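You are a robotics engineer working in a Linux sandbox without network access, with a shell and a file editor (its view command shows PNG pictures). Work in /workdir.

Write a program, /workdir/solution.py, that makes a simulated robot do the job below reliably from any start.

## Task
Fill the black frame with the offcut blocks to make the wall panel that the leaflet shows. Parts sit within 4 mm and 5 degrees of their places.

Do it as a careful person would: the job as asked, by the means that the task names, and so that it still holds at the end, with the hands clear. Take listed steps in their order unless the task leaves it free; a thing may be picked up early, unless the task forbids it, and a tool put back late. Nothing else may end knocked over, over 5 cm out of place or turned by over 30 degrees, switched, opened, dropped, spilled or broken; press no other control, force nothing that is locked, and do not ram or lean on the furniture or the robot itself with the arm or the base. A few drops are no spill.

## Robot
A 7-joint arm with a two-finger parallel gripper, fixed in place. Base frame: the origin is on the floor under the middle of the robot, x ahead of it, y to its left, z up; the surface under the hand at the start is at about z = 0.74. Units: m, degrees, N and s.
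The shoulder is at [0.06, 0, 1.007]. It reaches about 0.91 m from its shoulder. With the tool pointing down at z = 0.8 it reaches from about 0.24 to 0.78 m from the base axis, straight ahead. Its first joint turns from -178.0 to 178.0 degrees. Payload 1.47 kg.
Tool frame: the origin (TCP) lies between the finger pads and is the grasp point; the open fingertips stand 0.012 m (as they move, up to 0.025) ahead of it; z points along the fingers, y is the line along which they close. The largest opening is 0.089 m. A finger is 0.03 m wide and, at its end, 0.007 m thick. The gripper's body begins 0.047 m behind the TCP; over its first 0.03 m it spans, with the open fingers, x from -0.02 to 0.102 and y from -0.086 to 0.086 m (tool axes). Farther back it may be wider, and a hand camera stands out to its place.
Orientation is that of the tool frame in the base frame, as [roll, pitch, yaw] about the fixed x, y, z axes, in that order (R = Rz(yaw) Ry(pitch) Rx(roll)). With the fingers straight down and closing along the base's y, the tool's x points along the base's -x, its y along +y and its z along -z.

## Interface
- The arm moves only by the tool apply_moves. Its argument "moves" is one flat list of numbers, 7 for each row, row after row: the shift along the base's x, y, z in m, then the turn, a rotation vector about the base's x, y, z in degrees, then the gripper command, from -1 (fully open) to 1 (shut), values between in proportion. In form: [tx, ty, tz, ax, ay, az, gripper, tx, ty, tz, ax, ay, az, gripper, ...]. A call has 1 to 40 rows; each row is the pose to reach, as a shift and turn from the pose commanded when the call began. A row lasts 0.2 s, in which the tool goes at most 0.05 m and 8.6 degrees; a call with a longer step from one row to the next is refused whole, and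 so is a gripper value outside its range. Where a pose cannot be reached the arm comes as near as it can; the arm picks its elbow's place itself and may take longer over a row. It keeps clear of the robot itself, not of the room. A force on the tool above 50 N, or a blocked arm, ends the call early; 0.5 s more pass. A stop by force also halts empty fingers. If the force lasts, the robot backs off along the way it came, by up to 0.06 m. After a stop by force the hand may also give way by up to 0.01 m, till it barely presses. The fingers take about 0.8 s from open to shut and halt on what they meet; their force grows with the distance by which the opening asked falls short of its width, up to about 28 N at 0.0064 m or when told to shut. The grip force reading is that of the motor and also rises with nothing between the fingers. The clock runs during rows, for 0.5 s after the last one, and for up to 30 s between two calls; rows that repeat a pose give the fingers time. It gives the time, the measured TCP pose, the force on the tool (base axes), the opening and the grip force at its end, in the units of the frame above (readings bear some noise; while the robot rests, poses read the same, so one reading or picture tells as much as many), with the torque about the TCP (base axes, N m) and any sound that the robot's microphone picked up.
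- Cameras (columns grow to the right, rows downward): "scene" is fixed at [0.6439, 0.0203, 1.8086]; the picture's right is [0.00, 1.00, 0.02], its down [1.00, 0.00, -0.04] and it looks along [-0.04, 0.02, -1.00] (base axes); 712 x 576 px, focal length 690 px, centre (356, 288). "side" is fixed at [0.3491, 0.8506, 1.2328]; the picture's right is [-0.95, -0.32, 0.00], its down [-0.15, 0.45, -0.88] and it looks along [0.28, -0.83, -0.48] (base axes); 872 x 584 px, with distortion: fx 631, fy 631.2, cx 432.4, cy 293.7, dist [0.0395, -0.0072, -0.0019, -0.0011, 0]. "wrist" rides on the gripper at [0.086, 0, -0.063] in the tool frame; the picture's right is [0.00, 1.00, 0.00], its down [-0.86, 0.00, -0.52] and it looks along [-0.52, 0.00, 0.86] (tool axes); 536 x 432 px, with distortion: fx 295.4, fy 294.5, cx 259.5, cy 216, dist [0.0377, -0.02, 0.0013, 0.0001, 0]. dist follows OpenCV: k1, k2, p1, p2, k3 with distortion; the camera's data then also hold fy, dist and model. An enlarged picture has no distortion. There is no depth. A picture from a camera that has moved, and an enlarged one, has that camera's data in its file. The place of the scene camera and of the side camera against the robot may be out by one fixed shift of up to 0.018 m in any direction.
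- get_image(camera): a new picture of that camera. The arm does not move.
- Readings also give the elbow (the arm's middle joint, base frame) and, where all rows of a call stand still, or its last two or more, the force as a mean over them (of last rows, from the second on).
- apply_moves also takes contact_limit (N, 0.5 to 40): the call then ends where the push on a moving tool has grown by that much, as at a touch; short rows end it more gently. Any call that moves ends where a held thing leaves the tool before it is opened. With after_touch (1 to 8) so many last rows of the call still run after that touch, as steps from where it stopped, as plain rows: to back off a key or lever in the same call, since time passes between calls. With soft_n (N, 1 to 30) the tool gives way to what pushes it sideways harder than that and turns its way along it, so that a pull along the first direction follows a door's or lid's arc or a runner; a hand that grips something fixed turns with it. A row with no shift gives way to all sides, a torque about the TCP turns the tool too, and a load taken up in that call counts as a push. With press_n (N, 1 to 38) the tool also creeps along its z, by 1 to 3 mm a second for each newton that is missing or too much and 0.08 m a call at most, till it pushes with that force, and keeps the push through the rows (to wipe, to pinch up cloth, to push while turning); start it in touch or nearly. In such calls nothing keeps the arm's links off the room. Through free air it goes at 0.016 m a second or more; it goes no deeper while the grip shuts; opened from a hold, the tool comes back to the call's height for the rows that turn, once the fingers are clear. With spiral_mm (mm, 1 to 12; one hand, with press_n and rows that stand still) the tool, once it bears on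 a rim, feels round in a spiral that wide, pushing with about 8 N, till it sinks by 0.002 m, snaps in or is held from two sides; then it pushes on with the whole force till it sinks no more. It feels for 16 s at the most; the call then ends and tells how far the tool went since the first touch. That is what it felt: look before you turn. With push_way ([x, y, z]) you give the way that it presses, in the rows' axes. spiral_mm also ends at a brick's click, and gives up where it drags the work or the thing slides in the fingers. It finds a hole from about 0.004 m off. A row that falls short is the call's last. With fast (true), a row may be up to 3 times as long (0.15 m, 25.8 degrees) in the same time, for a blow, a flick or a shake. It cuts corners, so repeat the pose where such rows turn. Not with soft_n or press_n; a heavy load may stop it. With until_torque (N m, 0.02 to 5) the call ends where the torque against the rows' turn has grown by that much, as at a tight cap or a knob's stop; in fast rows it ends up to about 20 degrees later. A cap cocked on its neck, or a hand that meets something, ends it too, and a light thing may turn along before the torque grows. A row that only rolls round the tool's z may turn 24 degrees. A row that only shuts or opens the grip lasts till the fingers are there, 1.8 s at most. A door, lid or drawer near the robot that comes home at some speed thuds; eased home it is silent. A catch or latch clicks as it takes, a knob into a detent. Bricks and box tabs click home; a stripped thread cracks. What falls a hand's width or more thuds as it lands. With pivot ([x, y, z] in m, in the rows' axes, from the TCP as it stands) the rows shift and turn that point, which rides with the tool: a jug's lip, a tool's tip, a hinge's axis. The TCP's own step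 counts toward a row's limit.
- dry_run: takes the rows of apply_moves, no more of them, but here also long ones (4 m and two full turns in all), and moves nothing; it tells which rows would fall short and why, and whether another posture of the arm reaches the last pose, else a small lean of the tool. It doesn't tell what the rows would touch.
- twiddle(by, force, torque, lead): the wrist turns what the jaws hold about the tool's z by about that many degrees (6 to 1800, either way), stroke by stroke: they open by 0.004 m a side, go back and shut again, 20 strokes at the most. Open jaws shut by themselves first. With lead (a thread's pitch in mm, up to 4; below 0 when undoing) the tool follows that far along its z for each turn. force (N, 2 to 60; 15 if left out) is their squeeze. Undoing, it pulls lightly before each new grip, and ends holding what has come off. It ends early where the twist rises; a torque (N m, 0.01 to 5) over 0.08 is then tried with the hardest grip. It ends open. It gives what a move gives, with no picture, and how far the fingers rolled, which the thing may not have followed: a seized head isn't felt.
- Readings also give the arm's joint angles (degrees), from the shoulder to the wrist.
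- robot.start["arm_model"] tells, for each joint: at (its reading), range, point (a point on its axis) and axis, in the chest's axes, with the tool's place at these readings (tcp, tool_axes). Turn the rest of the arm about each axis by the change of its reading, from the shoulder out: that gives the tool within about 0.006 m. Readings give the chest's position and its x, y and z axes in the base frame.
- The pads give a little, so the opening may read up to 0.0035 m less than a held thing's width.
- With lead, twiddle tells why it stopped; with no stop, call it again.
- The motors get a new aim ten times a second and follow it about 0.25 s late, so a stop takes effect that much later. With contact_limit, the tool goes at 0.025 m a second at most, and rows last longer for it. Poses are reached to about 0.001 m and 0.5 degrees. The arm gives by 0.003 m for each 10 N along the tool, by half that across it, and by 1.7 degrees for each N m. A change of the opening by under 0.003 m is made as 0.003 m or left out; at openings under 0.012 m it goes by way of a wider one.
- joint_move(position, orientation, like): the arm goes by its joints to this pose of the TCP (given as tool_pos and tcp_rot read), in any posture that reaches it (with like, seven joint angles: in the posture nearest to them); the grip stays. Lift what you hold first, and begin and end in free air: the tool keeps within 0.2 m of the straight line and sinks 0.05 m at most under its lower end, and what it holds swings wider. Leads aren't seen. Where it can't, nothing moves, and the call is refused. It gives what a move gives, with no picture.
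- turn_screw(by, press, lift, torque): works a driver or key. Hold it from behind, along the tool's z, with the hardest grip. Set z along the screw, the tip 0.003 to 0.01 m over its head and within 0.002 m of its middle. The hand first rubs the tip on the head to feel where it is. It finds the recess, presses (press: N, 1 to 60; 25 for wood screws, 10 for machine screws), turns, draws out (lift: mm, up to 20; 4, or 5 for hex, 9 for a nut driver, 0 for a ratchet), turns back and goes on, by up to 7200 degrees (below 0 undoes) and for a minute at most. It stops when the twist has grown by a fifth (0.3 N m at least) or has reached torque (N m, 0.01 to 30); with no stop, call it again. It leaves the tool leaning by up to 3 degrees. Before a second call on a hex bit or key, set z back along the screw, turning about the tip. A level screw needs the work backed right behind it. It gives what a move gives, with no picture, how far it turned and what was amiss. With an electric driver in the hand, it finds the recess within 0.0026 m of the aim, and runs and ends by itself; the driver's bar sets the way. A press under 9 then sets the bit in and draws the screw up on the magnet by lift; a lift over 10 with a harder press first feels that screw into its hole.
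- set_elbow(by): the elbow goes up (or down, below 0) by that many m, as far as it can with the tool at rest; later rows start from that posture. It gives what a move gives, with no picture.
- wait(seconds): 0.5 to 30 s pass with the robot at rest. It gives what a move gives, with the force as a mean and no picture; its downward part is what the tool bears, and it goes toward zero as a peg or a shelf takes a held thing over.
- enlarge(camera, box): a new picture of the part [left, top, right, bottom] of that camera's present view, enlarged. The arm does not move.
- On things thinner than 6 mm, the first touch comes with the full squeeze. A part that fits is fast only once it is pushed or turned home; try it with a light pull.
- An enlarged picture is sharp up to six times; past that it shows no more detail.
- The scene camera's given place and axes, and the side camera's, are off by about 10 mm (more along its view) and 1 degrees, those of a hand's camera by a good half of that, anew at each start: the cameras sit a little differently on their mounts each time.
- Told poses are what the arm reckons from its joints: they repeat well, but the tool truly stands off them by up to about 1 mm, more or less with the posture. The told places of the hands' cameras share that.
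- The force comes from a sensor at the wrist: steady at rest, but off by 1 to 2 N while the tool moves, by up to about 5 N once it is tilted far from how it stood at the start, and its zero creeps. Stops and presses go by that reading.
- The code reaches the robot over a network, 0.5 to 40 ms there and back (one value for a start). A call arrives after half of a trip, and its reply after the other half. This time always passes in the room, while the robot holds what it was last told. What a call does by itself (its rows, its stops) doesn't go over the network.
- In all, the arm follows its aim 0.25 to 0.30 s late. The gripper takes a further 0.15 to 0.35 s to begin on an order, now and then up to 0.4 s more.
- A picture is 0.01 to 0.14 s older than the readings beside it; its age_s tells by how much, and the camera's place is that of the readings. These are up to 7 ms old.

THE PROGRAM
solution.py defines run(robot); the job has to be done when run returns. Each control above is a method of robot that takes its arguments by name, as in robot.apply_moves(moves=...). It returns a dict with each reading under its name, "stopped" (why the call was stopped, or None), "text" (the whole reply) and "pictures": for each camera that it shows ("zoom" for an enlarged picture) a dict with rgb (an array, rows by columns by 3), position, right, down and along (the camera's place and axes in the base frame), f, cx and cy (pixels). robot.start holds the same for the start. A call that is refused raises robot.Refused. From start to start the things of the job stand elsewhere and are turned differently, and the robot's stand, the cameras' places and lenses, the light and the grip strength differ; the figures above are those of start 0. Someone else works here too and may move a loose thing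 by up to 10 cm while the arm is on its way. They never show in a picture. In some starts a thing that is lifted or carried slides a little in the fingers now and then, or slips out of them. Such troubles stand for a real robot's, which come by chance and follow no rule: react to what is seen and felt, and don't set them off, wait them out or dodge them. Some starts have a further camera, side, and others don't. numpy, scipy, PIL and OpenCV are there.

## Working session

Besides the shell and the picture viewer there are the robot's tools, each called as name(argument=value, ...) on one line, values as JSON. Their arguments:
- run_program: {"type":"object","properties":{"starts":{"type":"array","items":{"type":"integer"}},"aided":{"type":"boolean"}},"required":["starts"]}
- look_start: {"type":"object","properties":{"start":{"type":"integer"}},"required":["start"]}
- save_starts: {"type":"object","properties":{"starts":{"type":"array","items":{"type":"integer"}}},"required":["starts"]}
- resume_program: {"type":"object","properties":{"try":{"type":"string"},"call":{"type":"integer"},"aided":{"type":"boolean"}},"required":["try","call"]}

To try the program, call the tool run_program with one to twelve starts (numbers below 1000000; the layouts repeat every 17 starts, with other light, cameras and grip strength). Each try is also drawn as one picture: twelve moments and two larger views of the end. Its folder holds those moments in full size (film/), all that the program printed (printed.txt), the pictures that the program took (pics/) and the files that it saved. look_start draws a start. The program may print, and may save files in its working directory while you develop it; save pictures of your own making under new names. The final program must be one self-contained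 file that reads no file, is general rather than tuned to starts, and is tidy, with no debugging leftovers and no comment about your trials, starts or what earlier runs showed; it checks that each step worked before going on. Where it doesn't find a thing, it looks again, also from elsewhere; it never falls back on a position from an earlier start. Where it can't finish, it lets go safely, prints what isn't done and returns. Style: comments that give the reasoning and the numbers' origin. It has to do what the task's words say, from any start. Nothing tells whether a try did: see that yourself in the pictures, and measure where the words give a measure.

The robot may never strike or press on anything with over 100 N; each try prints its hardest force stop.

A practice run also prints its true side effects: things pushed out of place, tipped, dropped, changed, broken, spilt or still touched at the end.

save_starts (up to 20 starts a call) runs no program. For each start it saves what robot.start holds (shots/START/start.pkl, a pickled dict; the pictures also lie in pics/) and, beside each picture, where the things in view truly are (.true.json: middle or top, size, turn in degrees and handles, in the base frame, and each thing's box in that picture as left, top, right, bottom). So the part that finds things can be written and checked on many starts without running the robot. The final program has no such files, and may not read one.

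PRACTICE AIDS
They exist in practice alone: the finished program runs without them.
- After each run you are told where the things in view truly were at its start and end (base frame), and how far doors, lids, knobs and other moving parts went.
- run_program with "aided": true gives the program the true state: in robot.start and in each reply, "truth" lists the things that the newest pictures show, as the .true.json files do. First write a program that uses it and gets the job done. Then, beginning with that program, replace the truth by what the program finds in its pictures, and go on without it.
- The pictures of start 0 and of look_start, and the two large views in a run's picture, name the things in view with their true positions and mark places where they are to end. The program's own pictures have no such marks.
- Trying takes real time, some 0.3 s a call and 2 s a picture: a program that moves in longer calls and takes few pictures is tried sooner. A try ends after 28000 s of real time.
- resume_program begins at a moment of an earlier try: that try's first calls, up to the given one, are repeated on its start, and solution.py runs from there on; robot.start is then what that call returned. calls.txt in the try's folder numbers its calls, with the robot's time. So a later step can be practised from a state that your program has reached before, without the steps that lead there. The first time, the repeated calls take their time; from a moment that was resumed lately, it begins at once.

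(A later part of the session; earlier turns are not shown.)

```bash
cd /workdir; cat parts/60_job.py | sed -n 1,330p
```

```text
# ------------------------------------------------------------------ the job

PATIENCE = 7   # rounds in a row that may pass without a further block laid


class Trouble(Exception):
    """Something is not as it was last seen, or a step did not work."""


class Job:
    def __init__(self, robot):
        self.arm = Arm(robot)
        self.camera = Camera(robot, self.arm)
        self.scene = self.drawing = None
        self.pieces, self.strays = [], []   # strays are blocks that the leaflet has no place for
        self.held = self.grasp = None       # the block in the hand, in the tool's axes, and its grasp
        self.off_centre = []                # how far to one side the held blocks have looked
        self.views = []                     # of the last survey
        self.tint = np.zeros(3)             # colours of the blocks less those of the leaflet
        self.calibrated = self.all_matched = False

    def blocks(self, but=None):
        return [piece.block for piece in self.pieces if piece.block and piece is not but] + self.strays

    # ---- moving

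    def hand(self, T, opening):
        return [box.carried_by(T) for box in finger_boxes(opening) + HAND_BODY + ([self.held] if self.held else [])]

    def can_pass(self, T):
        """Whether the arm reaches a pose in free air, with the hand clear of the leaflet."""
        boards = [self.scene.board] if self.scene else []
        return is_clear(self.hand(T, max(self.arm.opening, self.arm.width)), boards, 0.008) and self.arm.reaches(T)

    def can_work(self, T, opening, others, margin=0.0008):
        """Whether the hand fits at a pose down among the things; the margin is that of the fingers."""
        scene = self.scene
        things = [scene.table, scene.mat, scene.frame, scene.board] + others
        fingers, body = ([box.carried_by(T) for box in part] for part in (finger_boxes(opening), HAND_BODY))
        return is_clear(fingers, things, margin) and is_clear(body, things, 0.005) and self.arm.reaches(T)

    def raised(self, T):
        """The pose, lifted where need be till the hand and its load pass 15 mm over everything.

        No higher than that, so that a block that slips out does not fall far.
        """
        safe = max([TABLE + MAT + THICK] + [top_of(block) for block in self.blocks()]) + 0.015
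        boxes = self.hand(T, min(self.arm.opening, self.arm.width))
        return shifted(T, UP * max(0.0, safe - min(box.corners()[:, 2].min() for box in boxes)))

    def travel(self, goal, via=()):
        """Lift the hand clear and take it to a pose over the things, round the leaflet if need be."""
        start, goal = self.raised(self.arm.aim), self.raised(goal)
        middle = (start[:3, 3] + goal[:3, 3]) / 2
        twists = [twist_and_lean(T)[0] for T in (start, goal)]
        routes = [[*map(self.raised, via), goal], [goal]]
        for radius, twist in itertools.product((0.55, 0.45, 0.35), (np.mean(twists), *twists)):
            place = np.r_[unit(middle[:2]) * radius, middle[2]]
            routes.append([tool_down(place, azimuth(place) + twist), goal])
        for route in routes:
            path = [self.raised(T) for A, B in zip([start] + route, route) for T in path_between(A, B, 0.03)]
            if all(self.can_pass(T) for T in path[1::2]):
                break
        else:
            raise Trouble("there is no free way for the hand")
        if not self.arm.follow(path_between(self.arm.aim, start, 0.015) + path + [goal]):
            raise Trouble(f"the arm stopped on its way ({self.arm.stopped})")

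    def within_reach(self, T):
        """A pose for looking, drawn in toward the middle of the arm's reach till it can be taken."""
        for _ in range(30):
            if self.can_pass(T):
                break
            T = shifted(T, 0.02 * unit(np.array([0.45, 0, T[2, 3]]) - T[:3, 3]))
        return T

    def look_from(self, T):
        self.travel(self.within_reach(T))
        return self.camera.take(self.held)

    def straighten_up(self):
        """Bring the elbow back up where it has wandered; that swings the hand, so do it high up."""
        if abs(self.arm.joints[2]) > np.radians(35):
            place = np.r_[unit(self.arm.T[:2, 3]) * 0.45, 1.05]
            self.travel(tool_down(place, azimuth(place) + twist_and_lean(self.arm.aim)[0]))
            self.arm.unwind(self.arm.aim)

    # ---- looking

    def look_round(self):
        """Find the frame, the mat and the leaflet, and read the leaflet."""
        self.arm.unwind(tool_down((0.45, 0, 1.1), np.pi / 2))
        views = []
        for x, z in ((0.55, 1.17), (0.45, 1.2), (0.65, 1.12)):
            views += [self.look_from(tool_down((x, side * y, z), side * np.pi / 2))
                      for side, y in ((1, -0.1), (1, 0.2), (-1, 0.1), (-1, -0.2))]
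            frame = search_frame(views, (0.2, -0.6), (1.0, 0.6))
            if frame:
                break
        else:
            raise Trouble("the frame is not to be seen")
        mat = find_mat(views, frame)
        self.read_leaflet(mat)
        self.scene = Scene(mat, frame, self.board())

    def board(self):
        """The leaflet's board; it is known against the camera, so its place gains by the calibration."""
        view, T = self.drawing
        return BOARD.carried_by(view.camera @ T)

    def read_leaflet(self, mat):
        """The leaflet stands behind the mat.  Look at it from either side, and farther round if need be."""
        for shift, side in itertools.product((0, 0.2, -0.2, 0.4, -0.4), (-1, 1)):
            target = mat.centre + (0.27, shift, 0.12)
            self.straighten_up()
            view = self.look_from(self.camera.aimed(target + (-0.36, side * 0.22, 0.36), target))
            T = find_drawing(view)
            if T is not None:
                outline = view.project(to_world(T, CORNERS * (0.25, 0.16, 0) + (0.02, 0, 0)))
                close = self.camera.take(None, outline.min(axis=0), outline.max(axis=0))
                T, _ = fit_drawing(close, T)
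                self.pieces, self.drawing = read_drawing(close, T), (close, np.linalg.inv(close.camera) @ T)
                if self.pieces:
                    return
        raise Trouble("the leaflet cannot be read")

    def along_mat(self, x, y, z, heading):
        """A tool pose over the mat: y runs along its length, and the heading counts from its depth."""
        mat = self.scene.mat
        T = level_pose(mat.centre, wrap(yaw_of(mat.T), np.pi / 2))
        return T @ tool_down((x, y, z), heading)

    def sweep(self, variant):
        """Views of the whole mat, out and back with the camera turned, so that it sees all from two sides."""
        self.straighten_up()
        self.arm.set_opening(WIDEST)
        half, views = self.scene.mat.size.max() / 2, []
        shift, height = ((0.0, 0.28), (0.05, 0.22), (-0.05, 0.25))[variant % 3]
        for side, x in ((-1, 0.07), (1, -0.04)):
            for y in np.linspace(half - 0.03, 0.10 - half, 7):
                views.append(self.look_from(self.along_mat(x + shift, side * y, height, side * np.pi / 2)))
        return views

    def calibrate(self, views):
        """Find how the camera truly sits, from the frame and the plainest blocks seen from many places."""
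        scene = self.scene
        views = views + [self.look_from(self.along_mat(x, y, 0.12, np.radians(heading))) for x, y, heading in
                         ((-0.02, -0.17, 90), (0.03, -0.2, 0), (0.03, 0.2, 0), (-0.02, 0.17, -90))]
        (frame,), _ = fit(views, [scene.frame], [Frame.LYING], (0.012, 0.008) + COARSE, calibrate=True)
        blocks = []
        for xy, yaw, top, length in top_faces(views[:-4], scene.area, TABLE + MAT + np.array([THIN, THICK]), 0.7):
            block = lying(xy, yaw, TABLE + MAT, length, top - TABLE - MAT)
            if block.gap(scene.mat) < 0.001 and is_clear([block], blocks + [frame, scene.board], 0):
                blocks.append(block)
        things, _ = fit(views, [frame] + blocks, [Frame.SHADED] + [Block.FLAT] * len(blocks), COARSE, calibrate=True)
        frame, side = things[0], hanger_side(views, things[0])
        note("calibrated", side, agreement(frame.outline(views, 0.002, []), 0.001))
        if abs(side) < 0.4 or agreement(frame.outline(views, 0.002, []), 0.001) < 0.45:
            self.camera.mount.correct(-self.camera.mount.error)
            self.pieces = []   # the next survey begins afresh
            raise Trouble("the views do not agree on the frame and its hanger")
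        scene.frame = frame if side > 0 else Frame(nudged(frame.T, (0, 0, 0, 0, 0, np.pi)), frame.size)
        scene.mat, scene.board, self.calibrated = find_mat(views[:-4], frame), self.board(), True

    def move_frame(self, frame):
        """Take a new place of the frame, and of the blocks that lie in it."""
        change = frame.T @ np.linalg.inv(self.scene.frame.T)
        for piece in self.pieces:
            if self.is_done(piece):
                piece.block = piece.block.carried_by(change)
        self.scene.frame = frame

    def refind_frame(self, views):
        old, loose = self.scene.frame, [p.block for p in self.pieces if p.block and not self.is_done(p)]
        frame = search_frame(views, old.centre - 0.33, old.centre + 0.33, loose + [self.scene.board])
        if frame is None:
            raise Trouble("the frame is not to be seen")
        yaw = yaw_of(old.T) + wrap(yaw_of(frame.T) - yaw_of(old.T), np.pi)
        self.move_frame(Frame(level_pose(frame.centre, yaw), old.size))
        self.move_frame(fit(views, [self.scene.frame], [Frame.LYING], COARSE[2:], self.blocks())[0][0])

    def seated(self, piece, x, y, thickness):
        """The piece's block on the frame's floor, at a place in the frame's axes."""
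        frame = self.scene.frame.T
        return lying(to_world(frame, (x, y, 0))[:2], yaw_of(frame), top_of(self.scene.floor), piece.length, thickness, Seated)

    def looks_bare(self, piece, block, views):
        """Whether a place has the colour of the frame's floor rather than that of the piece's block."""
        steepest = sorted(showing(views, block), key=lambda view: -unit(view.eye - block.centre)[2])[:3]
        colour = self.scene.colour(steepest, block, self.blocks())
        # Grey wood in the shade of thick rows comes near the floor's colour, hence the factor.
        return np.linalg.norm(colour - self.tint - piece.colour) > 1.4 * np.linalg.norm(colour - BARE)

    def confirm(self, piece, views):
        """The piece's block where it was last seen, or else in its place in the frame; or None."""
        guesses = [(self.seated(piece, piece.x, piece.y, piece.size[2]), 0.52)]
        if piece.block:
            guesses.insert(0, (piece.block, 0.4 if self.is_done(piece) else 0.45))
        for guess, least in guesses:
            others = self.blocks(but=piece)
            block, rating = guess.refit(views, others, COARSE[2:])
            note("known", str(piece), least, rating, self.looks_bare(piece, block, views), block, guess) if (rating < 0.55) == (guess is piece.block) else None
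            # An empty gap has edges all round as well, which rate up to 0.55.
            empty = isinstance(block, Seated) and rating < 0.65 and self.looks_bare(piece, block, views)
            if rating > least and not empty and is_clear([block], others, -0.006):
                return block
        return None

    def take_stock(self, views):
        """Check the known blocks against the views, and search for the rest."""
        self.strays = []
        for piece in self.pieces:
            piece.block = self.confirm(piece, views)
        blocks = self.blocks()
        blocks += self.scene.search(views, blocks, [piece.size for piece in self.pieces if piece.block is None])
        if not blocks:
            raise Trouble("no block is to be seen")
        self.share_out(blocks, views)

    def share_out(self, blocks, views):
        """Give each piece the block of its size whose colour suits it best."""
        colours = np.array([self.scene.colour(views, block, blocks) for block in blocks])
        printed = np.array([piece.colour for piece in self.pieces])
        if not self.all_matched:
            self.tint = np.nanmean(colours, axis=0) - printed.mean(axis=0)
        apart = np.nan_to_num(np.linalg.norm(colours - self.tint - printed[:, None], axis=2), nan=1.0)
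        if self.all_matched:   # the light differs from place to place, so a known block keeps its piece
            apart /= 1 + np.array([[block is piece.block for block in blocks] for piece in self.pieces])
        misfit = np.array([[np.abs(block.size - piece.size).max() > 0.005 for block in blocks] for piece in self.pieces])
        cost = np.minimum(apart + misfit, 0.4)   # a block's own colour lies within about 0.2 of the print
        pairs = {i: j for i, j in zip(*optimize.linear_sum_assignment(cost ** 2)) if cost[i, j] < 0.4}
        note("colours", np.array([apart[i, j] for i, j in pairs.items()]))
        for i, piece in enumerate(self.pieces):
            piece.block = blocks[pairs[i]] if i in pairs else None
            if self.is_done(piece):
                piece.block = Seated(piece.block.T, piece.block.size)
        self.strays = [block for j, block in enumerate(blocks) if j not in pairs.values() and block.rating(views, []) > 0.6]
        if len(pairs) == len(self.pieces) and not self.all_matched:
            self.tint, self.all_matched = np.mean([colours[j] - printed[i] for i, j in pairs.items()], axis=0), True

    def survey(self, variant):
        """See afresh where everything lies."""
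        if not self.pieces:
            self.look_round()
        self.views = self.sweep(variant)
        self.refind_frame(self.views)
        if not self.calibrated:
            self.calibrate(self.views)
        self.take_stock(self.views)
        note("stock", self)

    def is_done(self, piece):
        """Whether its block lies on the floor of its channel, near its place.

        Along the row 5 mm will do: the blocks that follow push it home, and a full row leaves
        each only 1 mm either way.
        """
        block, scene = piece.block, self.scene
        return (block is not None and block.flat and scene.in_channel(block) and abs(block.gap(scene.floor)) < 0.001
                and math.dist(to_local(scene.frame.T, block.centre)[:2], (piece.x, piece.y)) < 0.0052)

    # ---- picking up

    def is_free(self, block, grasp, others):
        """Whether the hand can get at a block in this way, lift it, and set it down flat elsewhere."""
        T = block.T @ grasp.on_block
        level = Box(nudged(block.T, (0, 0, -block.size[2], 0, 0, 0)), (0.5, 0.5, block.size[2]))
        return (self.can_work(T, grasp.opening, others + [level]) and self.can_work(T, grasp.width, others + [level])
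                and self.can_work(backed_off(T, HOVER / 2), grasp.opening, others)
                and self.can_pass(self.raised(backed_off(T, HOVER))) and self.can_pass(shifted(T, UP * 0.06)))

    def choose_grasp(self, block, others, heading=0.0, plain=False):
        """The plainest grasp that is free, or None; of the two ways round, the one that turns the hand less."""
        def turning(grasp):
            return grasp.cost + 0.01 * abs(twist_and_lean(block.T @ grasp.on_block)[0] - heading)

        ways = sorted([Grasp(block, 0), Grasp(block, 2)] if plain else grasps(block), key=turning)
        return next((grasp for grasp in ways if self.is_free(block, grasp, others)), None)

    def approach(self, piece, heading):
        """Bring the open hand over the piece's block and measure it from there; gives the grasp."""
        others = self.blocks(but=piece)
        for _ in range(3):
            grasp = self.choose_grasp(piece.block, others, heading)
            if grasp is None:
                break
            self.arm.opening = grasp.opening
            self.travel(backed_off(piece.block.T @ grasp.on_block, HOVER))
            view = self.camera.take()
            # One view tells little of how a block leans, so those of the survey help with that.
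            block, _ = piece.block.refit([view] if piece.block.flat else [view] + self.views, others)
            note("look", block.rating([view], others), block, piece.block)
            if block.rating([view], others) < 0.5:
                piece.block = None
                raise Trouble(f"{piece} is no longer where it was")
            piece.block = block
            if self.is_free(block, grasp, others):
                return grasp
        raise Trouble(f"there is no way to take hold of {piece}")

    def pick(self, piece, heading):
        """Take the piece's block from where it lies."""
        arm, grasp = self.arm, self.approach(piece, heading)
        T = piece.block.T @ grasp.on_block
        arm.move(backed_off(T, (arm.T[2, 3] - T[2, 3]) / -T[2, 2]))
        if not arm.feel(T):
            raise Trouble(f"the fingers met something on the way down to {piece}")
        arm.set_opening(grasp.width - 0.012)   # well short of its width, for the full force
        if not -0.005 < arm.width - grasp.width < 0.002:
            raise Trouble(f"the fingers did not close on {piece}")
        self.held, self.grasp = between_pads(piece.block.carried_by(np.linalg.inv(arm.T))), grasp
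        piece.block = None
        note("held", arm.width, grasp.cost, self.held)

    def holding(self):
        """Empty fingers close 12 mm further, and the pads give by 3.5 mm at the most."""
        return self.held is not None and self.arm.width > self.grasp.width - 0.006

    # ---- setting down

    def see_held(self, view):
        """Measure how the block sits in the fingers; False where the view does not show that."""
        if not self.holding():
            raise Trouble("a block slipped from the fingers")
        # It can slide along the pads, most likely downward, and swing a little between them.
        across = np.abs(self.held.T[1, :3])
        spread = np.r_[0.005 - 0.0035 * across, FIXED + 0.03 * across, FIXED]
        view.held, block, rating = [], self.held.carried_by(view.tool), 0.0
```

```bash
cd /workdir; cat parts/60_job.py | sed -n 331,640p; cat parts/50_grasp.py
```

```text
        # The farther guesses are for a block that was moved just before the fingers closed on it.
        ways = [(0.8, -UP * slide) for slide in (0, 0.004, 0.008)]
        ways += [(0.55, block.T[:3, across[:2].argmin()] * side * k * 0.007) for k in range(1, 9) for side in (-1, 1)]
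        tips = to_world(view.tool, (0, 0, tip_length(self.arm.width)))
        for enough, guess in [(enough, block.carried_by(pose(way))) for enough, way in ways]:
            if rating < enough and guess.distance(tips) < FINGER / 2 - 0.003:
                (guess,), _ = fit([view], [guess], [spread], COARSE)
                block, rating = max((block, rating), (guess, guess.rating([view], [])), key=lambda pair: pair[1])
        view.held = [block]
        note("in hand", rating, block.carried_by(np.linalg.inv(view.tool)).centre[1] * 1000, block.carried_by(np.linalg.inv(view.tool)), self.held)
        if rating < 0.45:
            return False
        # The pads centre every block alike, so the median of all its sideways places is the best.
        self.held = block.carried_by(np.linalg.inv(view.tool))
        self.off_centre.append(self.held.centre[1])
        self.held.T[1, 3] = np.median(self.off_centre)
        return True

    def tool_for(self, T):
        """The tool pose that puts the held block at T, with the camera toward T's x if it holds it plainly."""
        flip = level_pose((0, 0, 0), 0 if self.held.T[0, 0] > 0 else np.pi)
        return T @ flip @ np.linalg.inv(self.held.T)

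    def height_over(self, level):
        return self.held.carried_by(self.arm.T).corners()[:, 2].min() - level

    def release(self):
        """Let go and lift the fingers clear; gives the block as it was left."""
        block = self.held.carried_by(self.arm.T)
        self.arm.set_opening(self.grasp.width + 0.010)
        self.held = None
        self.arm.move(self.raised(backed_off(self.arm.aim, HOVER)), 0.015)
        return block

    def free_place(self, taken):
        """The nearest pose on the mat where the held block can be set down, and then taken plainly."""
        scene, others, here = self.scene, self.blocks() + taken, self.arm.T
        spots = Ground(*scene.area, 0.015).points(TABLE + MAT + 0.01).reshape(-1, 3)
        room = np.min([thing.distance(spots) for thing in others + [scene.frame]], axis=0)
        spots = spots[(room > WIDTH / 2 + 0.012) & (scene.mat.distance(spots - UP * 0.01) < 0.001)]
        along = yaw_of(scene.mat.T) + np.arange(8) * np.pi / 4
        for spot, yaw in sorted(itertools.product(spots, along), key=lambda way: math.dist(way[0], here[:3, 3])
                                + 0.03 * abs(wrap(way[1] - yaw_of(here)))):
            block = lying(spot[:2], yaw, TABLE + MAT, *self.held.size[::2])
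            on_mat = np.all(np.abs(to_local(scene.mat.T, block.corners())[:, :2]) < scene.mat.size[:2] / 2 - 0.005)
            if on_mat and is_clear([block], others + [scene.frame], 0.012):
                T = self.tool_for(block.T)
                if (self.can_work(T, self.grasp.opening, others) and self.can_pass(self.raised(backed_off(T, HOVER)))
                        and self.can_pass(self.raised(T)) and self.choose_grasp(block, others, plain=True)):
                    return block.T
        raise Trouble("there is no free place on the mat")

    def set_aside(self, *taken):
        """Lay the held block flat on a free part of the mat, outside the given boxes; gives the block."""
        self.travel(self.arm.aim)
        self.see_held(self.camera.take(self.held))
        taken = list(taken)
        for _ in range(5):
            place = self.free_place(taken)
            self.travel(self.tool_for(place))
            seen = self.see_held(self.camera.take(self.held))
            self.travel(self.tool_for(place))
            self.arm.feel(shifted(self.tool_for(place), -UP * 0.006), slow=0.016)
            note("aside", self.height_over(TABLE + MAT) * 1000, place[:3, 3] * 1000)
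            if self.height_over(TABLE + MAT) < (0.004 if seen else 0.008):
                block = self.release()
                return lying(block.centre[:2], yaw_of(block.T), TABLE + MAT, *block.size[::2])
            taken.append(Box(place, self.held.size + (0.03, 0.03, 0)))   # something has been put there
        raise Trouble("there is no free place on the mat")

    def row_start(self, row):
        """The end (-1 or 1 along the frame's x) from which a row is filled.

        The camera must be on that side, to see the joint, and the last joint allows only some headings.
        """
        frame = self.scene.frame.T
        places = [frame @ pose((x, row_middle(row), 0.03)) for x in (-0.12, 0.12)]

        def strain(end):
            heading = yaw_of(frame) + (np.pi if end < 0 else 0)
            return max(abs(twist_and_lean(tool_down(T[:3, 3], heading))[0]) for T in places)

        begun = [np.sign(piece.x) for piece in self.pieces if piece.row == row and self.is_done(piece)
                 and abs(piece.x) + piece.length / 2 > ROW_UNITS * UNIT / 2 - 0.001]
        return begun[0] if len(begun) == 1 else min((-1, 1), key=strain)

    def beside(self, piece, side):
        """The piece next to this one toward an end of the row, or None at the rim."""
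        joint = piece.x + side * piece.length / 2
        return next((other for other in self.pieces if other.row == piece.row
                     and abs(other.x - side * other.length / 2 - joint) < 0.001), None)

    def limit(self, piece, side):
        """How far toward an end of the row the piece's middle can go (along the frame's x), or None."""
        other = self.beside(piece, side)
        if other is None:
            return side * (INSIDE[0] - piece.length) / 2
        if self.is_done(other):
            return to_local(self.scene.frame.T, other.block.centre)[0] - side * (other.length + piece.length) / 2
        return None

    def seat(self, piece, end):
        """Where the block comes down, and how far it is pushed toward the row's start before it goes in.

        A row has 2 mm to spare.  Each block comes down clear of the last and pushes the row up
        against the rim, so that all the spare room is left for the row's last block.
        """
        back, front = self.limit(piece, end), self.limit(piece, -end)
        if back is None:
            x, push = piece.x, 0.0
        elif self.beside(piece, -end) and front is not None:   # a gap between two blocks
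            x, push = (back + front) / 2, 0.0
        elif self.beside(piece, end) is None:
            x, push = back - end * 0.002, 0.0
        else:
            x, push = back - end * 0.0025, 0.0035 + max(0.0, end * (piece.x - back) + 0.001)
        T = self.seated(piece, x, piece.y, self.held.size[2]).T
        return nudged(T, (0, 0, 0, 0, 0, np.pi if end < 0 else 0)), push

    def see_frame(self, view):
        """Measure the frame in a close view; gives whether the view also tells its place along the rows."""
        (frame,), doubt = fit([view], [self.scene.frame], [Frame.NUDGED], COARSE[1:], self.blocks())
        share = agreement(frame.edges([view], 0.0015, self.blocks()), 0.0008)
        note("frame", share, doubt[0][[0, 1, 5]] * 1000, frame, self.scene.frame)
        if share < 0.4:
            raise Trouble("the frame is no longer where it was")
        self.move_frame(Frame(shifted(frame.T, UP * (self.scene.frame.centre - frame.centre)), frame.size))
        return doubt[0, 0] < 0.0008

    def see_place(self, view, piece, end):
        """Measure the piece's channel, and the block or the rim that it is to lie against."""
        rim_shows, other = self.see_frame(view), self.beside(piece, end)
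        if other and self.is_done(other):
            block, rating = other.block.refit([view], self.blocks(but=other), COARSE[2:])
            note("neighbour", rating, block, other.block)
            other.block = block
            if rating < 0.4 or not self.is_done(other):
                raise Trouble(f"{other} is no longer in its place")
        elif not rim_shows:
            raise Trouble("the frame is no longer where it was")

    def way_in(self, piece, seat):
        """From beyond the frame's ends, the held block comes in along its own row.

        One that slipped into another channel, beside a laid row, would be hard to get out again.
        """
        frame, half = self.scene.frame.T, FRAME_SIZE[0] / 2
        x = to_local(frame, self.held.carried_by(self.arm.T).centre)[0]
        return [self.tool_for(shifted(seat, frame[:3, 0] * (np.sign(x) * half - piece.x)))] if abs(x) > half else []

    def line_up(self, piece, end):
        """Bring the held block over its place by sight; False where it sits too badly in the fingers."""
        for _ in range(3):
            seat = self.seat(piece, end)[0]
            self.travel(self.tool_for(seat), self.way_in(piece, seat))
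            view = self.camera.take(self.held)
            if not self.see_held(view) or abs(self.held.centre[0]) > 0.012:
                return False
            self.see_place(view, piece, end)
            T = self.tool_for(self.seat(piece, end)[0])
            if not self.can_work(T, WIDTH + 0.010, self.blocks(), margin=-0.002):
                return False
            miss = np.linalg.inv(T) @ self.arm.T
            if np.linalg.norm(miss[:2, 3]) < 0.005 and np.linalg.norm(turn_of(miss[:3, :3])) < np.radians(3):
                break
        return True

    def lower_in(self, piece, end, aside):
        """Lower the held block into its channel; False where it comes to rest on something else."""
        arm, (seat, push) = self.arm, self.seat(piece, end)
        T, way = self.tool_for(nudged(seat, (0, aside, 0, 0, 0, 0))), seat[:3, 0]
        arm.move(shifted(T, UP * (arm.aim[2, 3] - T[2, 3])))
        if not arm.feel(shifted(T, UP * (DEPTH + 0.003)), slow=0.008):
            note("blocked", self.height_over(top_of(self.scene.floor)) * 1000, arm.force)
            return False
        if push:   # the arm is soft sideways, some 1.5 N a millimetre, so a little too far does no harm
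            arm.move(shifted(T, UP * (DEPTH + 0.003) + way * push), 0.0016)
            note("pushed", push * 1000, arm.force, to_local(seat, self.held.carried_by(arm.T).centre) * 1000)
        # With 8 N the block's bevel slides off a rib that it meets.
        arm.feel(shifted(T, way * max(0.0, push - 0.0007) - UP * 0.0025), limit=8.0, slow=0.02)
        note("down", self.height_over(top_of(self.scene.floor)) * 1000, arm.force, to_local(seat, self.held.carried_by(arm.T).centre) * 1000)
        return self.holding() and self.height_over(top_of(self.scene.floor)) < 0.0025

    def place(self, piece, end):
        """Set the held block into its place; False where it sits too badly in the fingers for that."""
        for aside in (0, 0.0012, -0.0012, 0.0024, -0.0024):   # the channel leaves 1 mm to either side
            if not self.line_up(piece, end):
                return False
            if self.lower_in(piece, end, aside):
                block = self.release()
                x = to_local(self.scene.frame.T, block.centre)[0]
                self.check_placed(piece, self.seated(piece, x, piece.y, block.size[2]))
                return True
            note("again")
        raise Trouble(f"{piece} does not go into its place")

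    def check_placed(self, piece, block):
        view, piece.block = self.camera.take(), block
        self.see_frame(view)
        piece.block, rating = piece.block.refit([view], self.blocks(but=piece), COARSE[2:])
        note("placed", rating, (to_local(self.scene.frame.T, piece.block.centre)[:2] - (piece.x, piece.y)) * 1000,
             np.degrees(wrap(yaw_of(piece.block.T) - yaw_of(self.scene.frame.T), np.pi)))
        if rating < 0.4 or not self.is_done(piece):
            raise Trouble(f"{piece} did not stay in its place")

    # ---- the whole

    def left(self):
        return [piece for piece in self.pieces if not self.is_done(piece)]

    def in_the_way(self):
        """The piece whose block lies highest on the frame or on another block, or None."""
        def covers(piece):
            below = Box(shifted(piece.block.T, -UP * 0.005), piece.block.size - (0.006, 0.006, 0))
            return not is_clear([below], self.blocks(but=piece) + [self.scene.frame], 0)

        return max((piece for piece in self.left() if piece.block and covers(piece)), key=lambda piece: top_of(piece.block), default=None)

    def next_piece(self):
        """Thin rows first, as the leaflet says, each from its start; gives the piece and that end."""
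        row = min(self.left(), key=lambda piece: (not piece.thin, piece.row)).row
        end = self.row_start(row)
        return max((piece for piece in self.left() if piece.row == row), key=lambda piece: piece.x * end), end

    def make_room(self, piece):
        """While other blocks leave no way to take hold of a piece's block, set the nearest that can go aside."""
        def can_go(other):
            return self.choose_grasp(other.block, self.blocks(but=other)) is not None

        block = piece.block
        while not can_go(piece) and self.choose_grasp(block, self.strays):
            close = [other for other in self.pieces if other is not piece and other.block and other.block.gap(block) < 0.04]
            other = next(filter(can_go, sorted(close, key=lambda other: other.block.gap(block))), None)
            if other is None:
                return
            note("room", str(other))
            self.pick(other, 0.0)
            other.block = self.set_aside(Box(block.T, block.size + (0.2, 0.2, 0)))

    def lay_next(self):
        """Move one block: into its place if it is due and can be held plainly, else aside."""
        due, end = self.next_piece()
        piece = self.in_the_way() or due
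        if piece.block is None:
            raise Trouble(f"{piece} is not to be seen")
        note("lay", str(piece), end)
        self.straighten_up()
        self.make_room(piece)
        frame = self.scene.frame
        self.pick(piece, wrap(yaw_of(frame.T) + (np.pi if end < 0 else 0) - azimuth(frame.centre)))
        if not (piece is due and self.grasp.plain and self.place(piece, end)):
            piece.block = self.set_aside()

    def free_hand(self):
        """After a setback: lay down what is held, and lift the open hand well clear."""
        arm = self.arm
        arm.set_opening(arm.opening)   # time for the fingers to close, if the block has gone
        if self.holding():
            try:
                self.set_aside()
            except Trouble:
                if self.holding():   # wherever it is, lower it till it rests on something
                    arm.feel(shifted(arm.aim, -UP * self.height_over(TABLE)))
        self.held = None
        arm.set_opening(max(arm.opening, arm.width + 0.012, WIDTH + 0.010))
        arm.move(shifted(backed_off(arm.aim, 0.03), UP * max(0.0, TABLE + 0.11 - arm.aim[2, 3])), 0.015)

    def build(self):
        """Survey, lay the thin rows, survey, lay the thick rows, survey; a setback costs a further round."""
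        most, idle = 0, 0
        for variant in itertools.count():
            try:
                self.survey(variant)
                if not self.left():
                    return
                thin = self.next_piece()[0].thin
                for _ in range(2 * len(self.pieces)):
                    if any(piece.thin == thin for piece in self.left()):
                        self.lay_next()
            except Trouble as trouble:
                print(f"Setback: {trouble}.")
                self.free_hand()
            laid = len(self.pieces) - len(self.left())
            most, idle = max(most, laid), 0 if laid > most else idle + 1
            if idle >= PATIENCE:
                return


def run(robot):
    job = Job(robot)
    try:
        job.build()
    except robot.Refused as refusal:
        print(f"The robot refused a call: {refusal}")
        job.free_hand()
    if not job.pieces:
        print("Not done: the frame or the leaflet was not found, so no block has been laid.")
    for piece in job.left():
        print(f"Not done: {piece}.")


# ------------------------------------------------------------------ grasps

PLAY = 0.007      # of each open finger; the gaps between the laid-out blocks are some 30 mm
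DEEP = 0.020      # how far down a block's sides the pads reach where there is room
HOVER = 0.055     # the hand looks at a block from this far back before it goes down

# Height of the fingertips over a block's underside.  Once the block sits in its channel, they must
# clear the rim, and for a thick block the thin rows beside it.
THIN_HOLD, THICK_HOLD = DEPTH + 0.0015, THIN + 0.0035


class Grasp:
    """A way to hold a block.  Only a plain one, square across its middle, suits the frame."""

    def __init__(self, block, quarter, pitch=0.0, roll=0.0, along=0.0, play=PLAY, depth=DEEP):
        self.width = block.size[1 - quarter % 2]
        self.opening = self.width + 2 * play
        self.plain = not (quarter % 2 or pitch or roll or along or depth < DEEP)
        overhangs = abs(along) > block.size[quarter % 2] / 2 - FINGER / 2
        self.cost = (0.3 * (quarter % 2) + abs(pitch) + 4 * abs(roll) + 12 * abs(along) + 80 * (PLAY - play)
                     + 100 * (DEEP - depth) + 1.5 * overhangs)
        if self.plain:
            height = THIN_HOLD if block.thin else THICK_HOLD
        else:   # the depth is that of the lowest corner of a leaning finger
            height = max(block.size[2] - depth, 0.004) + FINGER / 2 * abs(np.sin(pitch))
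        tips = level_pose((0, 0, height - block.size[2] / 2), quarter * np.pi / 2) @ tool_down((along, 0, 0), 0)
        tips = tips @ pose(rotation=turn((0, pitch, 0)) @ turn((roll, 0, 0)))
        self.on_block = backed_off(tips, tip_length(self.width))


def grasps(block):
    """Ways to hold a block.  Leaning the hand adds reach, or gets it past things.

    A block that has fallen into the frame may offer only the strip above the rim, or 12 mm of one end.
    """
    leans = [(pitch, roll, DEEP) for pitch in range(-50, 51, 10) for roll in (0, -7, 7, -14, 14)]
    leans += itertools.product((0, -10, 10), (0, -7, 7), (0.008, 0.006))
    found = []
    for quarter in range(4):
        if block.size[1 - quarter % 2] + 2 * PLAY < WIDEST:
            half = block.size[quarter % 2] / 2
            alongs = [half + 0.003] + ([half - 0.02, half / 2 - 0.01] if half > 0.03 else [])
            found += [Grasp(block, quarter, *np.radians((pitch, roll)), along, play, depth)
                      for along in [0, *alongs, *np.negative(alongs)] for play in (PLAY, 0.004) for pitch, roll, depth in leans]
    return found


def is_clear(boxes, things, margin):
    return all(box.gap(thing) > margin for box in boxes for thing in near(box, things, margin))
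```

```bash
cd /workdir; cat parts/00_head.py parts/10_geom.py parts/15_kit.py parts/20_arm.py
```

```text
import itertools
import math

import cv2
import numpy as np
from scipy import ndimage, optimize
from scipy.spatial.transform import Rotation

# ------------------------------------------------------------------ geometry

UP = np.array([0.0, 0.0, 1.0])
CORNERS = np.array(list(itertools.product((-1, 1), repeat=3)), float)


def turn(vector):
    """Rotation matrix of a rotation vector in radians."""
    return cv2.Rodrigues(np.asarray(vector, float))[0]


def turn_of(matrix):
    return Rotation.from_matrix(matrix).as_rotvec()


def pose(position=(0, 0, 0), rotation=None):
    T = np.eye(4)
    T[:3, 3] = position
    if rotation is not None:
        T[:3, :3] = rotation
    return T


def level_pose(position, yaw):
    return pose(position, turn(UP * yaw))


def yaw_of(T):
    return np.arctan2(T[1, 0], T[0, 0])


def tilt_of(T):
    """Angle between a pose's z axis and the vertical, whichever way up."""
    return np.arccos(min(1.0, abs(T[2, 2])))


def wrap(angle, period=2 * np.pi):
    return (angle + period / 2) % period - period / 2


def unit(v):
    return v / np.maximum(np.linalg.norm(v, axis=-1, keepdims=True), 1e-12)


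def to_world(T, points):
    return np.asarray(points) @ T[:3, :3].T + T[:3, 3]


def to_local(T, points):
    return (np.asarray(points) - T[:3, 3]) @ T[:3, :3]


def nudged(T, twist):
    """T shifted and turned along its own axes."""
    return T @ pose(twist[:3], turn(twist[3:]))


class Box:
    """A cuboid: the pose of its middle and its size along its own axes."""

    def __init__(self, T, size):
        self.T, self.size = T, np.array(size, float)
        self.radius = math.hypot(*size) / 2

    @property
    def centre(self):
        return self.T[:3, 3]

    def corners(self):
        return to_world(self.T, CORNERS * self.size / 2)

    def carried_by(self, T):
        return type(self)(T @ self.T, self.size)

    def distance(self, points):
        """Distance of points from the surface, below zero inside."""
        over = np.abs(to_local(self.T, points)) - self.size / 2
        return np.linalg.norm(np.maximum(over, 0), axis=-1) + np.minimum(over.max(axis=-1), 0)

    def may_hide(self, eye, other):
        """A quick test by the spheres round the two boxes."""
        a, b = self.centre - eye, other.centre - eye
        return math.dist(a * min(1.0, a @ b / (a @ a)), b * min(1.0, a @ b / (b @ b))) < self.radius + other.radius

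    def hides(self, eye, points, margin):
        """Which sight lines from the eye to the points pass through the box."""
        a = to_local(self.T, eye)
        way = to_local(self.T, points) - a
        way = np.where(np.abs(way) < 1e-9, 1e-9, way)
        half = self.size / 2 + margin
        t0, t1 = (-half - a) / way, (half - a) / way
        enter, leave = np.minimum(t0, t1).max(axis=-1), np.maximum(t0, t1).min(axis=-1)
        return (enter < leave) & (enter < 1) & (leave > 0)

    def gap(self, other):
        """Widest separation along the 15 separating axes, below zero where the boxes overlap."""
        A, B = self.T[:3, :3].T, other.T[:3, :3].T
        crossed = np.cross(A[:, None], B[None]).reshape(9, 3)
        axes = np.vstack([A, B, unit(crossed[np.linalg.norm(crossed, axis=1) > 1e-3])])
        spans = np.abs(axes @ A.T) @ self.size + np.abs(axes @ B.T) @ other.size
        return (np.abs(axes @ (other.centre - self.centre)) - spans / 2).max()


def box_between(low, high):
    low, high = np.array(low, float), np.array(high, float)
    return Box(pose((low + high) / 2), np.abs(high - low))


# ------------------------------------------------------------------ the kit

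TABLE = 0.740            # height of the table, as the robot's description gives it
MAT = 0.012              # thickness of the green mat
UNIT = 0.024             # every length on the leaflet is a multiple of this
LENGTHS = (0.048, 0.072, 0.096, 0.120)
WIDTH = 0.036            # of every block
THIN, THICK = 0.017, 0.031   # blocks are within 1 mm of these
BEVEL = 0.0015           # on all edges of a block

# The frame's own axes: x along the rows (to the right on the leaflet), y toward the hanger.
FRAME_SIZE = np.array([0.314, 0.222, 0.016])
INSIDE = np.array([0.290, 0.198])   # 2 mm longer than a row
CHANNEL, PITCH = 0.038, 0.040       # width of a row's channel, and from row to row: the ribs are 2 mm
DEPTH = 0.007                       # from the rim down to the floor; the ribs are 1.5 mm lower
ROW_COUNT, ROW_UNITS = 5, 12


# ------------------------------------------------------------------ the arm

WIDEST = 0.089           # largest opening
FINGER = 0.030           # width of a finger
ROW_STEP, ROW_TURN, ROWS = 0.04, np.radians(8), 40   # a little under the limits of a row


def tip_length(opening):
    """How far the fingertips stand ahead of the TCP.

    They swing on an arc: 25 mm at the most (near 18 mm opening) and 12 mm when fully open.
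    """
    return 0.025 - 0.013 * ((opening - 0.018) / (WIDEST - 0.018)) ** 2


def finger_boxes(opening):
    """The fingers in the tool frame: 7 mm thick at their ends and thicker toward the knuckles."""
    tip, inner = tip_length(opening), opening / 2
    parts = ((0.008, tip - 0.005, tip), (0.014, tip - 0.040, tip - 0.005), (0.040, -0.050, tip - 0.040))
    return [box_between((-FINGER / 2, side * inner, back), (FINGER / 2, side * (inner + thick), front))
            for side in (-1, 1) for thick, back, front in parts]


# Gripper body, hand camera with its bracket, and wrist in the tool frame.
HAND_BODY = [box_between((-0.025, -0.086, -0.080), (0.025, 0.086, -0.047)),
             box_between((-0.050, -0.070, -0.150), (0.045, 0.070, -0.080)),
             box_between((0.0, -0.020, -0.120), (0.104, 0.020, -0.047)),
             box_between((-0.060, -0.060, -0.330), (0.060, 0.060, -0.150))]


def tool_down(position, heading):
    """Tool pose with the fingers straight down and its x (the camera's side) toward the heading."""
    return pose(position, turn(UP * heading) @ np.diag([1.0, -1.0, -1.0]))


def backed_off(T, distance):
    return nudged(T, (0, 0, -distance, 0, 0, 0))


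def shifted(T, shift):
    return pose(T[:3, 3] + shift, T[:3, :3])


def azimuth(position):
    return np.arctan2(position[1], position[0])


def twist_and_lean(T):
    """A tool orientation as a turn from the radial direction and a lean from straight down.

    The turn is, but for its sign, the last joint's angle, so it must never pass 180 degrees.
    """
    axis = np.cross(-UP, T[:3, 2])
    lean = unit(axis) * np.arctan2(np.linalg.norm(axis), -T[2, 2])
    return wrap(yaw_of(turn(-lean) @ T[:3, :3]) - azimuth(T[:3, 3])), lean


def path_between(A, B, step=ROW_STEP):
    """Poses along the straight line from A to B, turning the way that the last joint allows."""
    (twist_a, lean_a), (twist_b, lean_b) = twist_and_lean(A), twist_and_lean(B)
    way = B[:3, 3] - A[:3, 3]
    count = max(1, int(np.ceil(np.linalg.norm(way) / step)))
    while True:
        poses = []
        for s in np.arange(count + 1) / count:
            p = A[:3, 3] + s * way
            T = tool_down(p, azimuth(p) + twist_a + s * (twist_b - twist_a))
            poses.append(pose(p, turn(lean_a + s * (lean_b - lean_a)) @ T[:3, :3]))
        cosine = min((np.sum(a[:3, :3] * b[:3, :3]) - 1) / 2 for a, b in zip(poses, poses[1:]))
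        if cosine >= np.cos(ROW_TURN):
            return poses[1:]
        count += 1 + count // 8


class Kinematics:
    """The arm's model, to tell beforehand which poses it reaches with room to spare."""

    # Joint ranges in degrees with the elbow up: short of the stops, of the stretched elbow
    # (joint 4 near 26) and of the straight wrist (joint 6 at 0).
    LOW = np.radians([-170, -110, -1, 32, -100, 25, -160])
    HIGH = np.radians([170, 112, 1, 178, 100, 150, 160])

    def __init__(self, start):
        model = start["arm_model"]
        chest = pose(start["chest position"], np.array(start["chest axes"]).T)
        self.at = np.radians(model["at"])
        self.points = to_world(chest, model["point"])
        self.axes = unit(np.array(model["axis"]) @ chest[:3, :3].T)
        self.tool = chest @ pose(model["tcp"], Rotation.from_matrix(np.array(model["tool_axes"]).T).as_matrix())

    def forward(self, q):
        T, points, axes = np.eye(4), [], []
        for point, axis, angle in zip(self.points, self.axes, q - self.at):
            points.append(to_world(T, point))
            axes.append(T[:3, :3] @ axis)
            R = turn(axis * angle)
            T = T @ pose(point - R @ point, R)
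        return T @ self.tool, np.array(points), np.array(axes)

    def solve(self, T):
        """Joint angles for a tool pose with the elbow up, or None."""
        q = np.array([azimuth(T[:3, 3]), 0.3, 0.0, 1.8, 0.0, 1.0, -twist_and_lean(T)[0]])
        for _ in range(40):
            now, points, axes = self.forward(q)
            error = np.r_[T[:3, 3] - now[:3, 3], 0.3 * turn_of(T[:3, :3] @ now[:3, :3].T)]
            if np.linalg.norm(error) < 3e-4:
                return q
            J = np.vstack([np.cross(axes, now[:3, 3] - points).T, 0.3 * axes.T])
            J[:, 2] = 0
            step = J.T @ np.linalg.solve(J @ J.T + 1e-5 * np.eye(6), error)
            moved = np.clip(q + step * min(1.0, 0.4 / np.abs(step).max()), self.LOW, self.HIGH)
            if np.abs(moved - q).max() < 1e-4:
                break
            q = moved
        return None


class Arm:
    """Moves to absolute poses, and keeps the newest readings."""

    def __init__(self, robot):
        self.robot = robot
        self.kinematics = Kinematics(robot.start)
        self.read(robot.start)
        self.aim, self.samples = self.T.copy(), 1
        self.opening = WIDEST

    def read(self, reply):
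        self.T = pose(reply["tool_pos"], Rotation.from_euler("xyz", reply["tcp_rot"], degrees=True).as_matrix())
        self.width, self.force = reply["width"], np.array(reply["force"])
        self.joints = np.radians(reply["joint angles"])
        self.stopped = reply["stopped"]

    def reaches(self, T):
        return self.kinematics.solve(T) is not None

    def follow(self, poses, **options):
        """Run through the poses; False if the arm stopped or fell short on the way."""
        for first in range(0, len(poses), ROWS):
            part = poses[first:first + ROWS]
            rows = [np.r_[T[:3, 3] - self.aim[:3, 3], np.degrees(turn_of(T[:3, :3] @ self.aim[:3, :3].T)),
                          1 - 2 * self.opening / WIDEST] for T in part]
            self.read(self.robot.apply_moves(moves=np.concatenate(rows).tolist(), **options))
            miss = np.linalg.inv(part[-1]) @ self.T
            miss = np.r_[miss[:3, 3], turn_of(miss[:3, :3])]
            if self.stopped or np.linalg.norm(miss[:3]) > 0.004 or np.linalg.norm(miss[3:]) > 0.04:
                self.aim, self.samples = self.T.copy(), 1
                return False
            # Rows count from the commanded pose, which is never told.  The tool comes to rest
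            # some 0.4 mm about it, so the mean of the last few misses keeps track of it.
            moved = np.linalg.norm(part[-1][:3, 3] - self.aim[:3, 3]) > 0.002
            self.samples = min(self.samples + moved, 6)
            self.aim = nudged(part[-1], miss * moved / self.samples)
        return True

    def move(self, goal, step=ROW_STEP):
        """Go to the goal on a straight line, and come to rest there."""
        return self.follow(path_between(self.aim, goal, step) + [goal])

    def feel(self, goal, limit=4.0, slow=0.0):
        """Go toward the goal till the tool meets something (then False), the last stretch at half pace."""
        way = goal[:3, 3] - self.aim[:3, 3]
        slowing = shifted(goal, -unit(way) * min(slow, np.linalg.norm(way)))
        poses = path_between(self.aim, slowing, 0.005) + (path_between(slowing, goal, 0.002) if slow else [])
        return self.follow(poses, contact_limit=limit)

    def set_opening(self, opening):
        self.opening = float(np.clip(opening, 0, WIDEST))
        self.follow([self.aim] * 3)

    def unwind(self, T):
        """Go by the joints to a pose in free air, into the elbow-up posture that all plans assume."""
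        angles = Rotation.from_matrix(T[:3, :3]).as_euler("xyz", degrees=True)
        self.read(self.robot.joint_move(position=T[:3, 3].tolist(), orientation=angles.tolist(),
                                        like=np.degrees(self.kinematics.solve(T)).tolist()))
        self.aim, self.samples = self.T.copy(), 1
```

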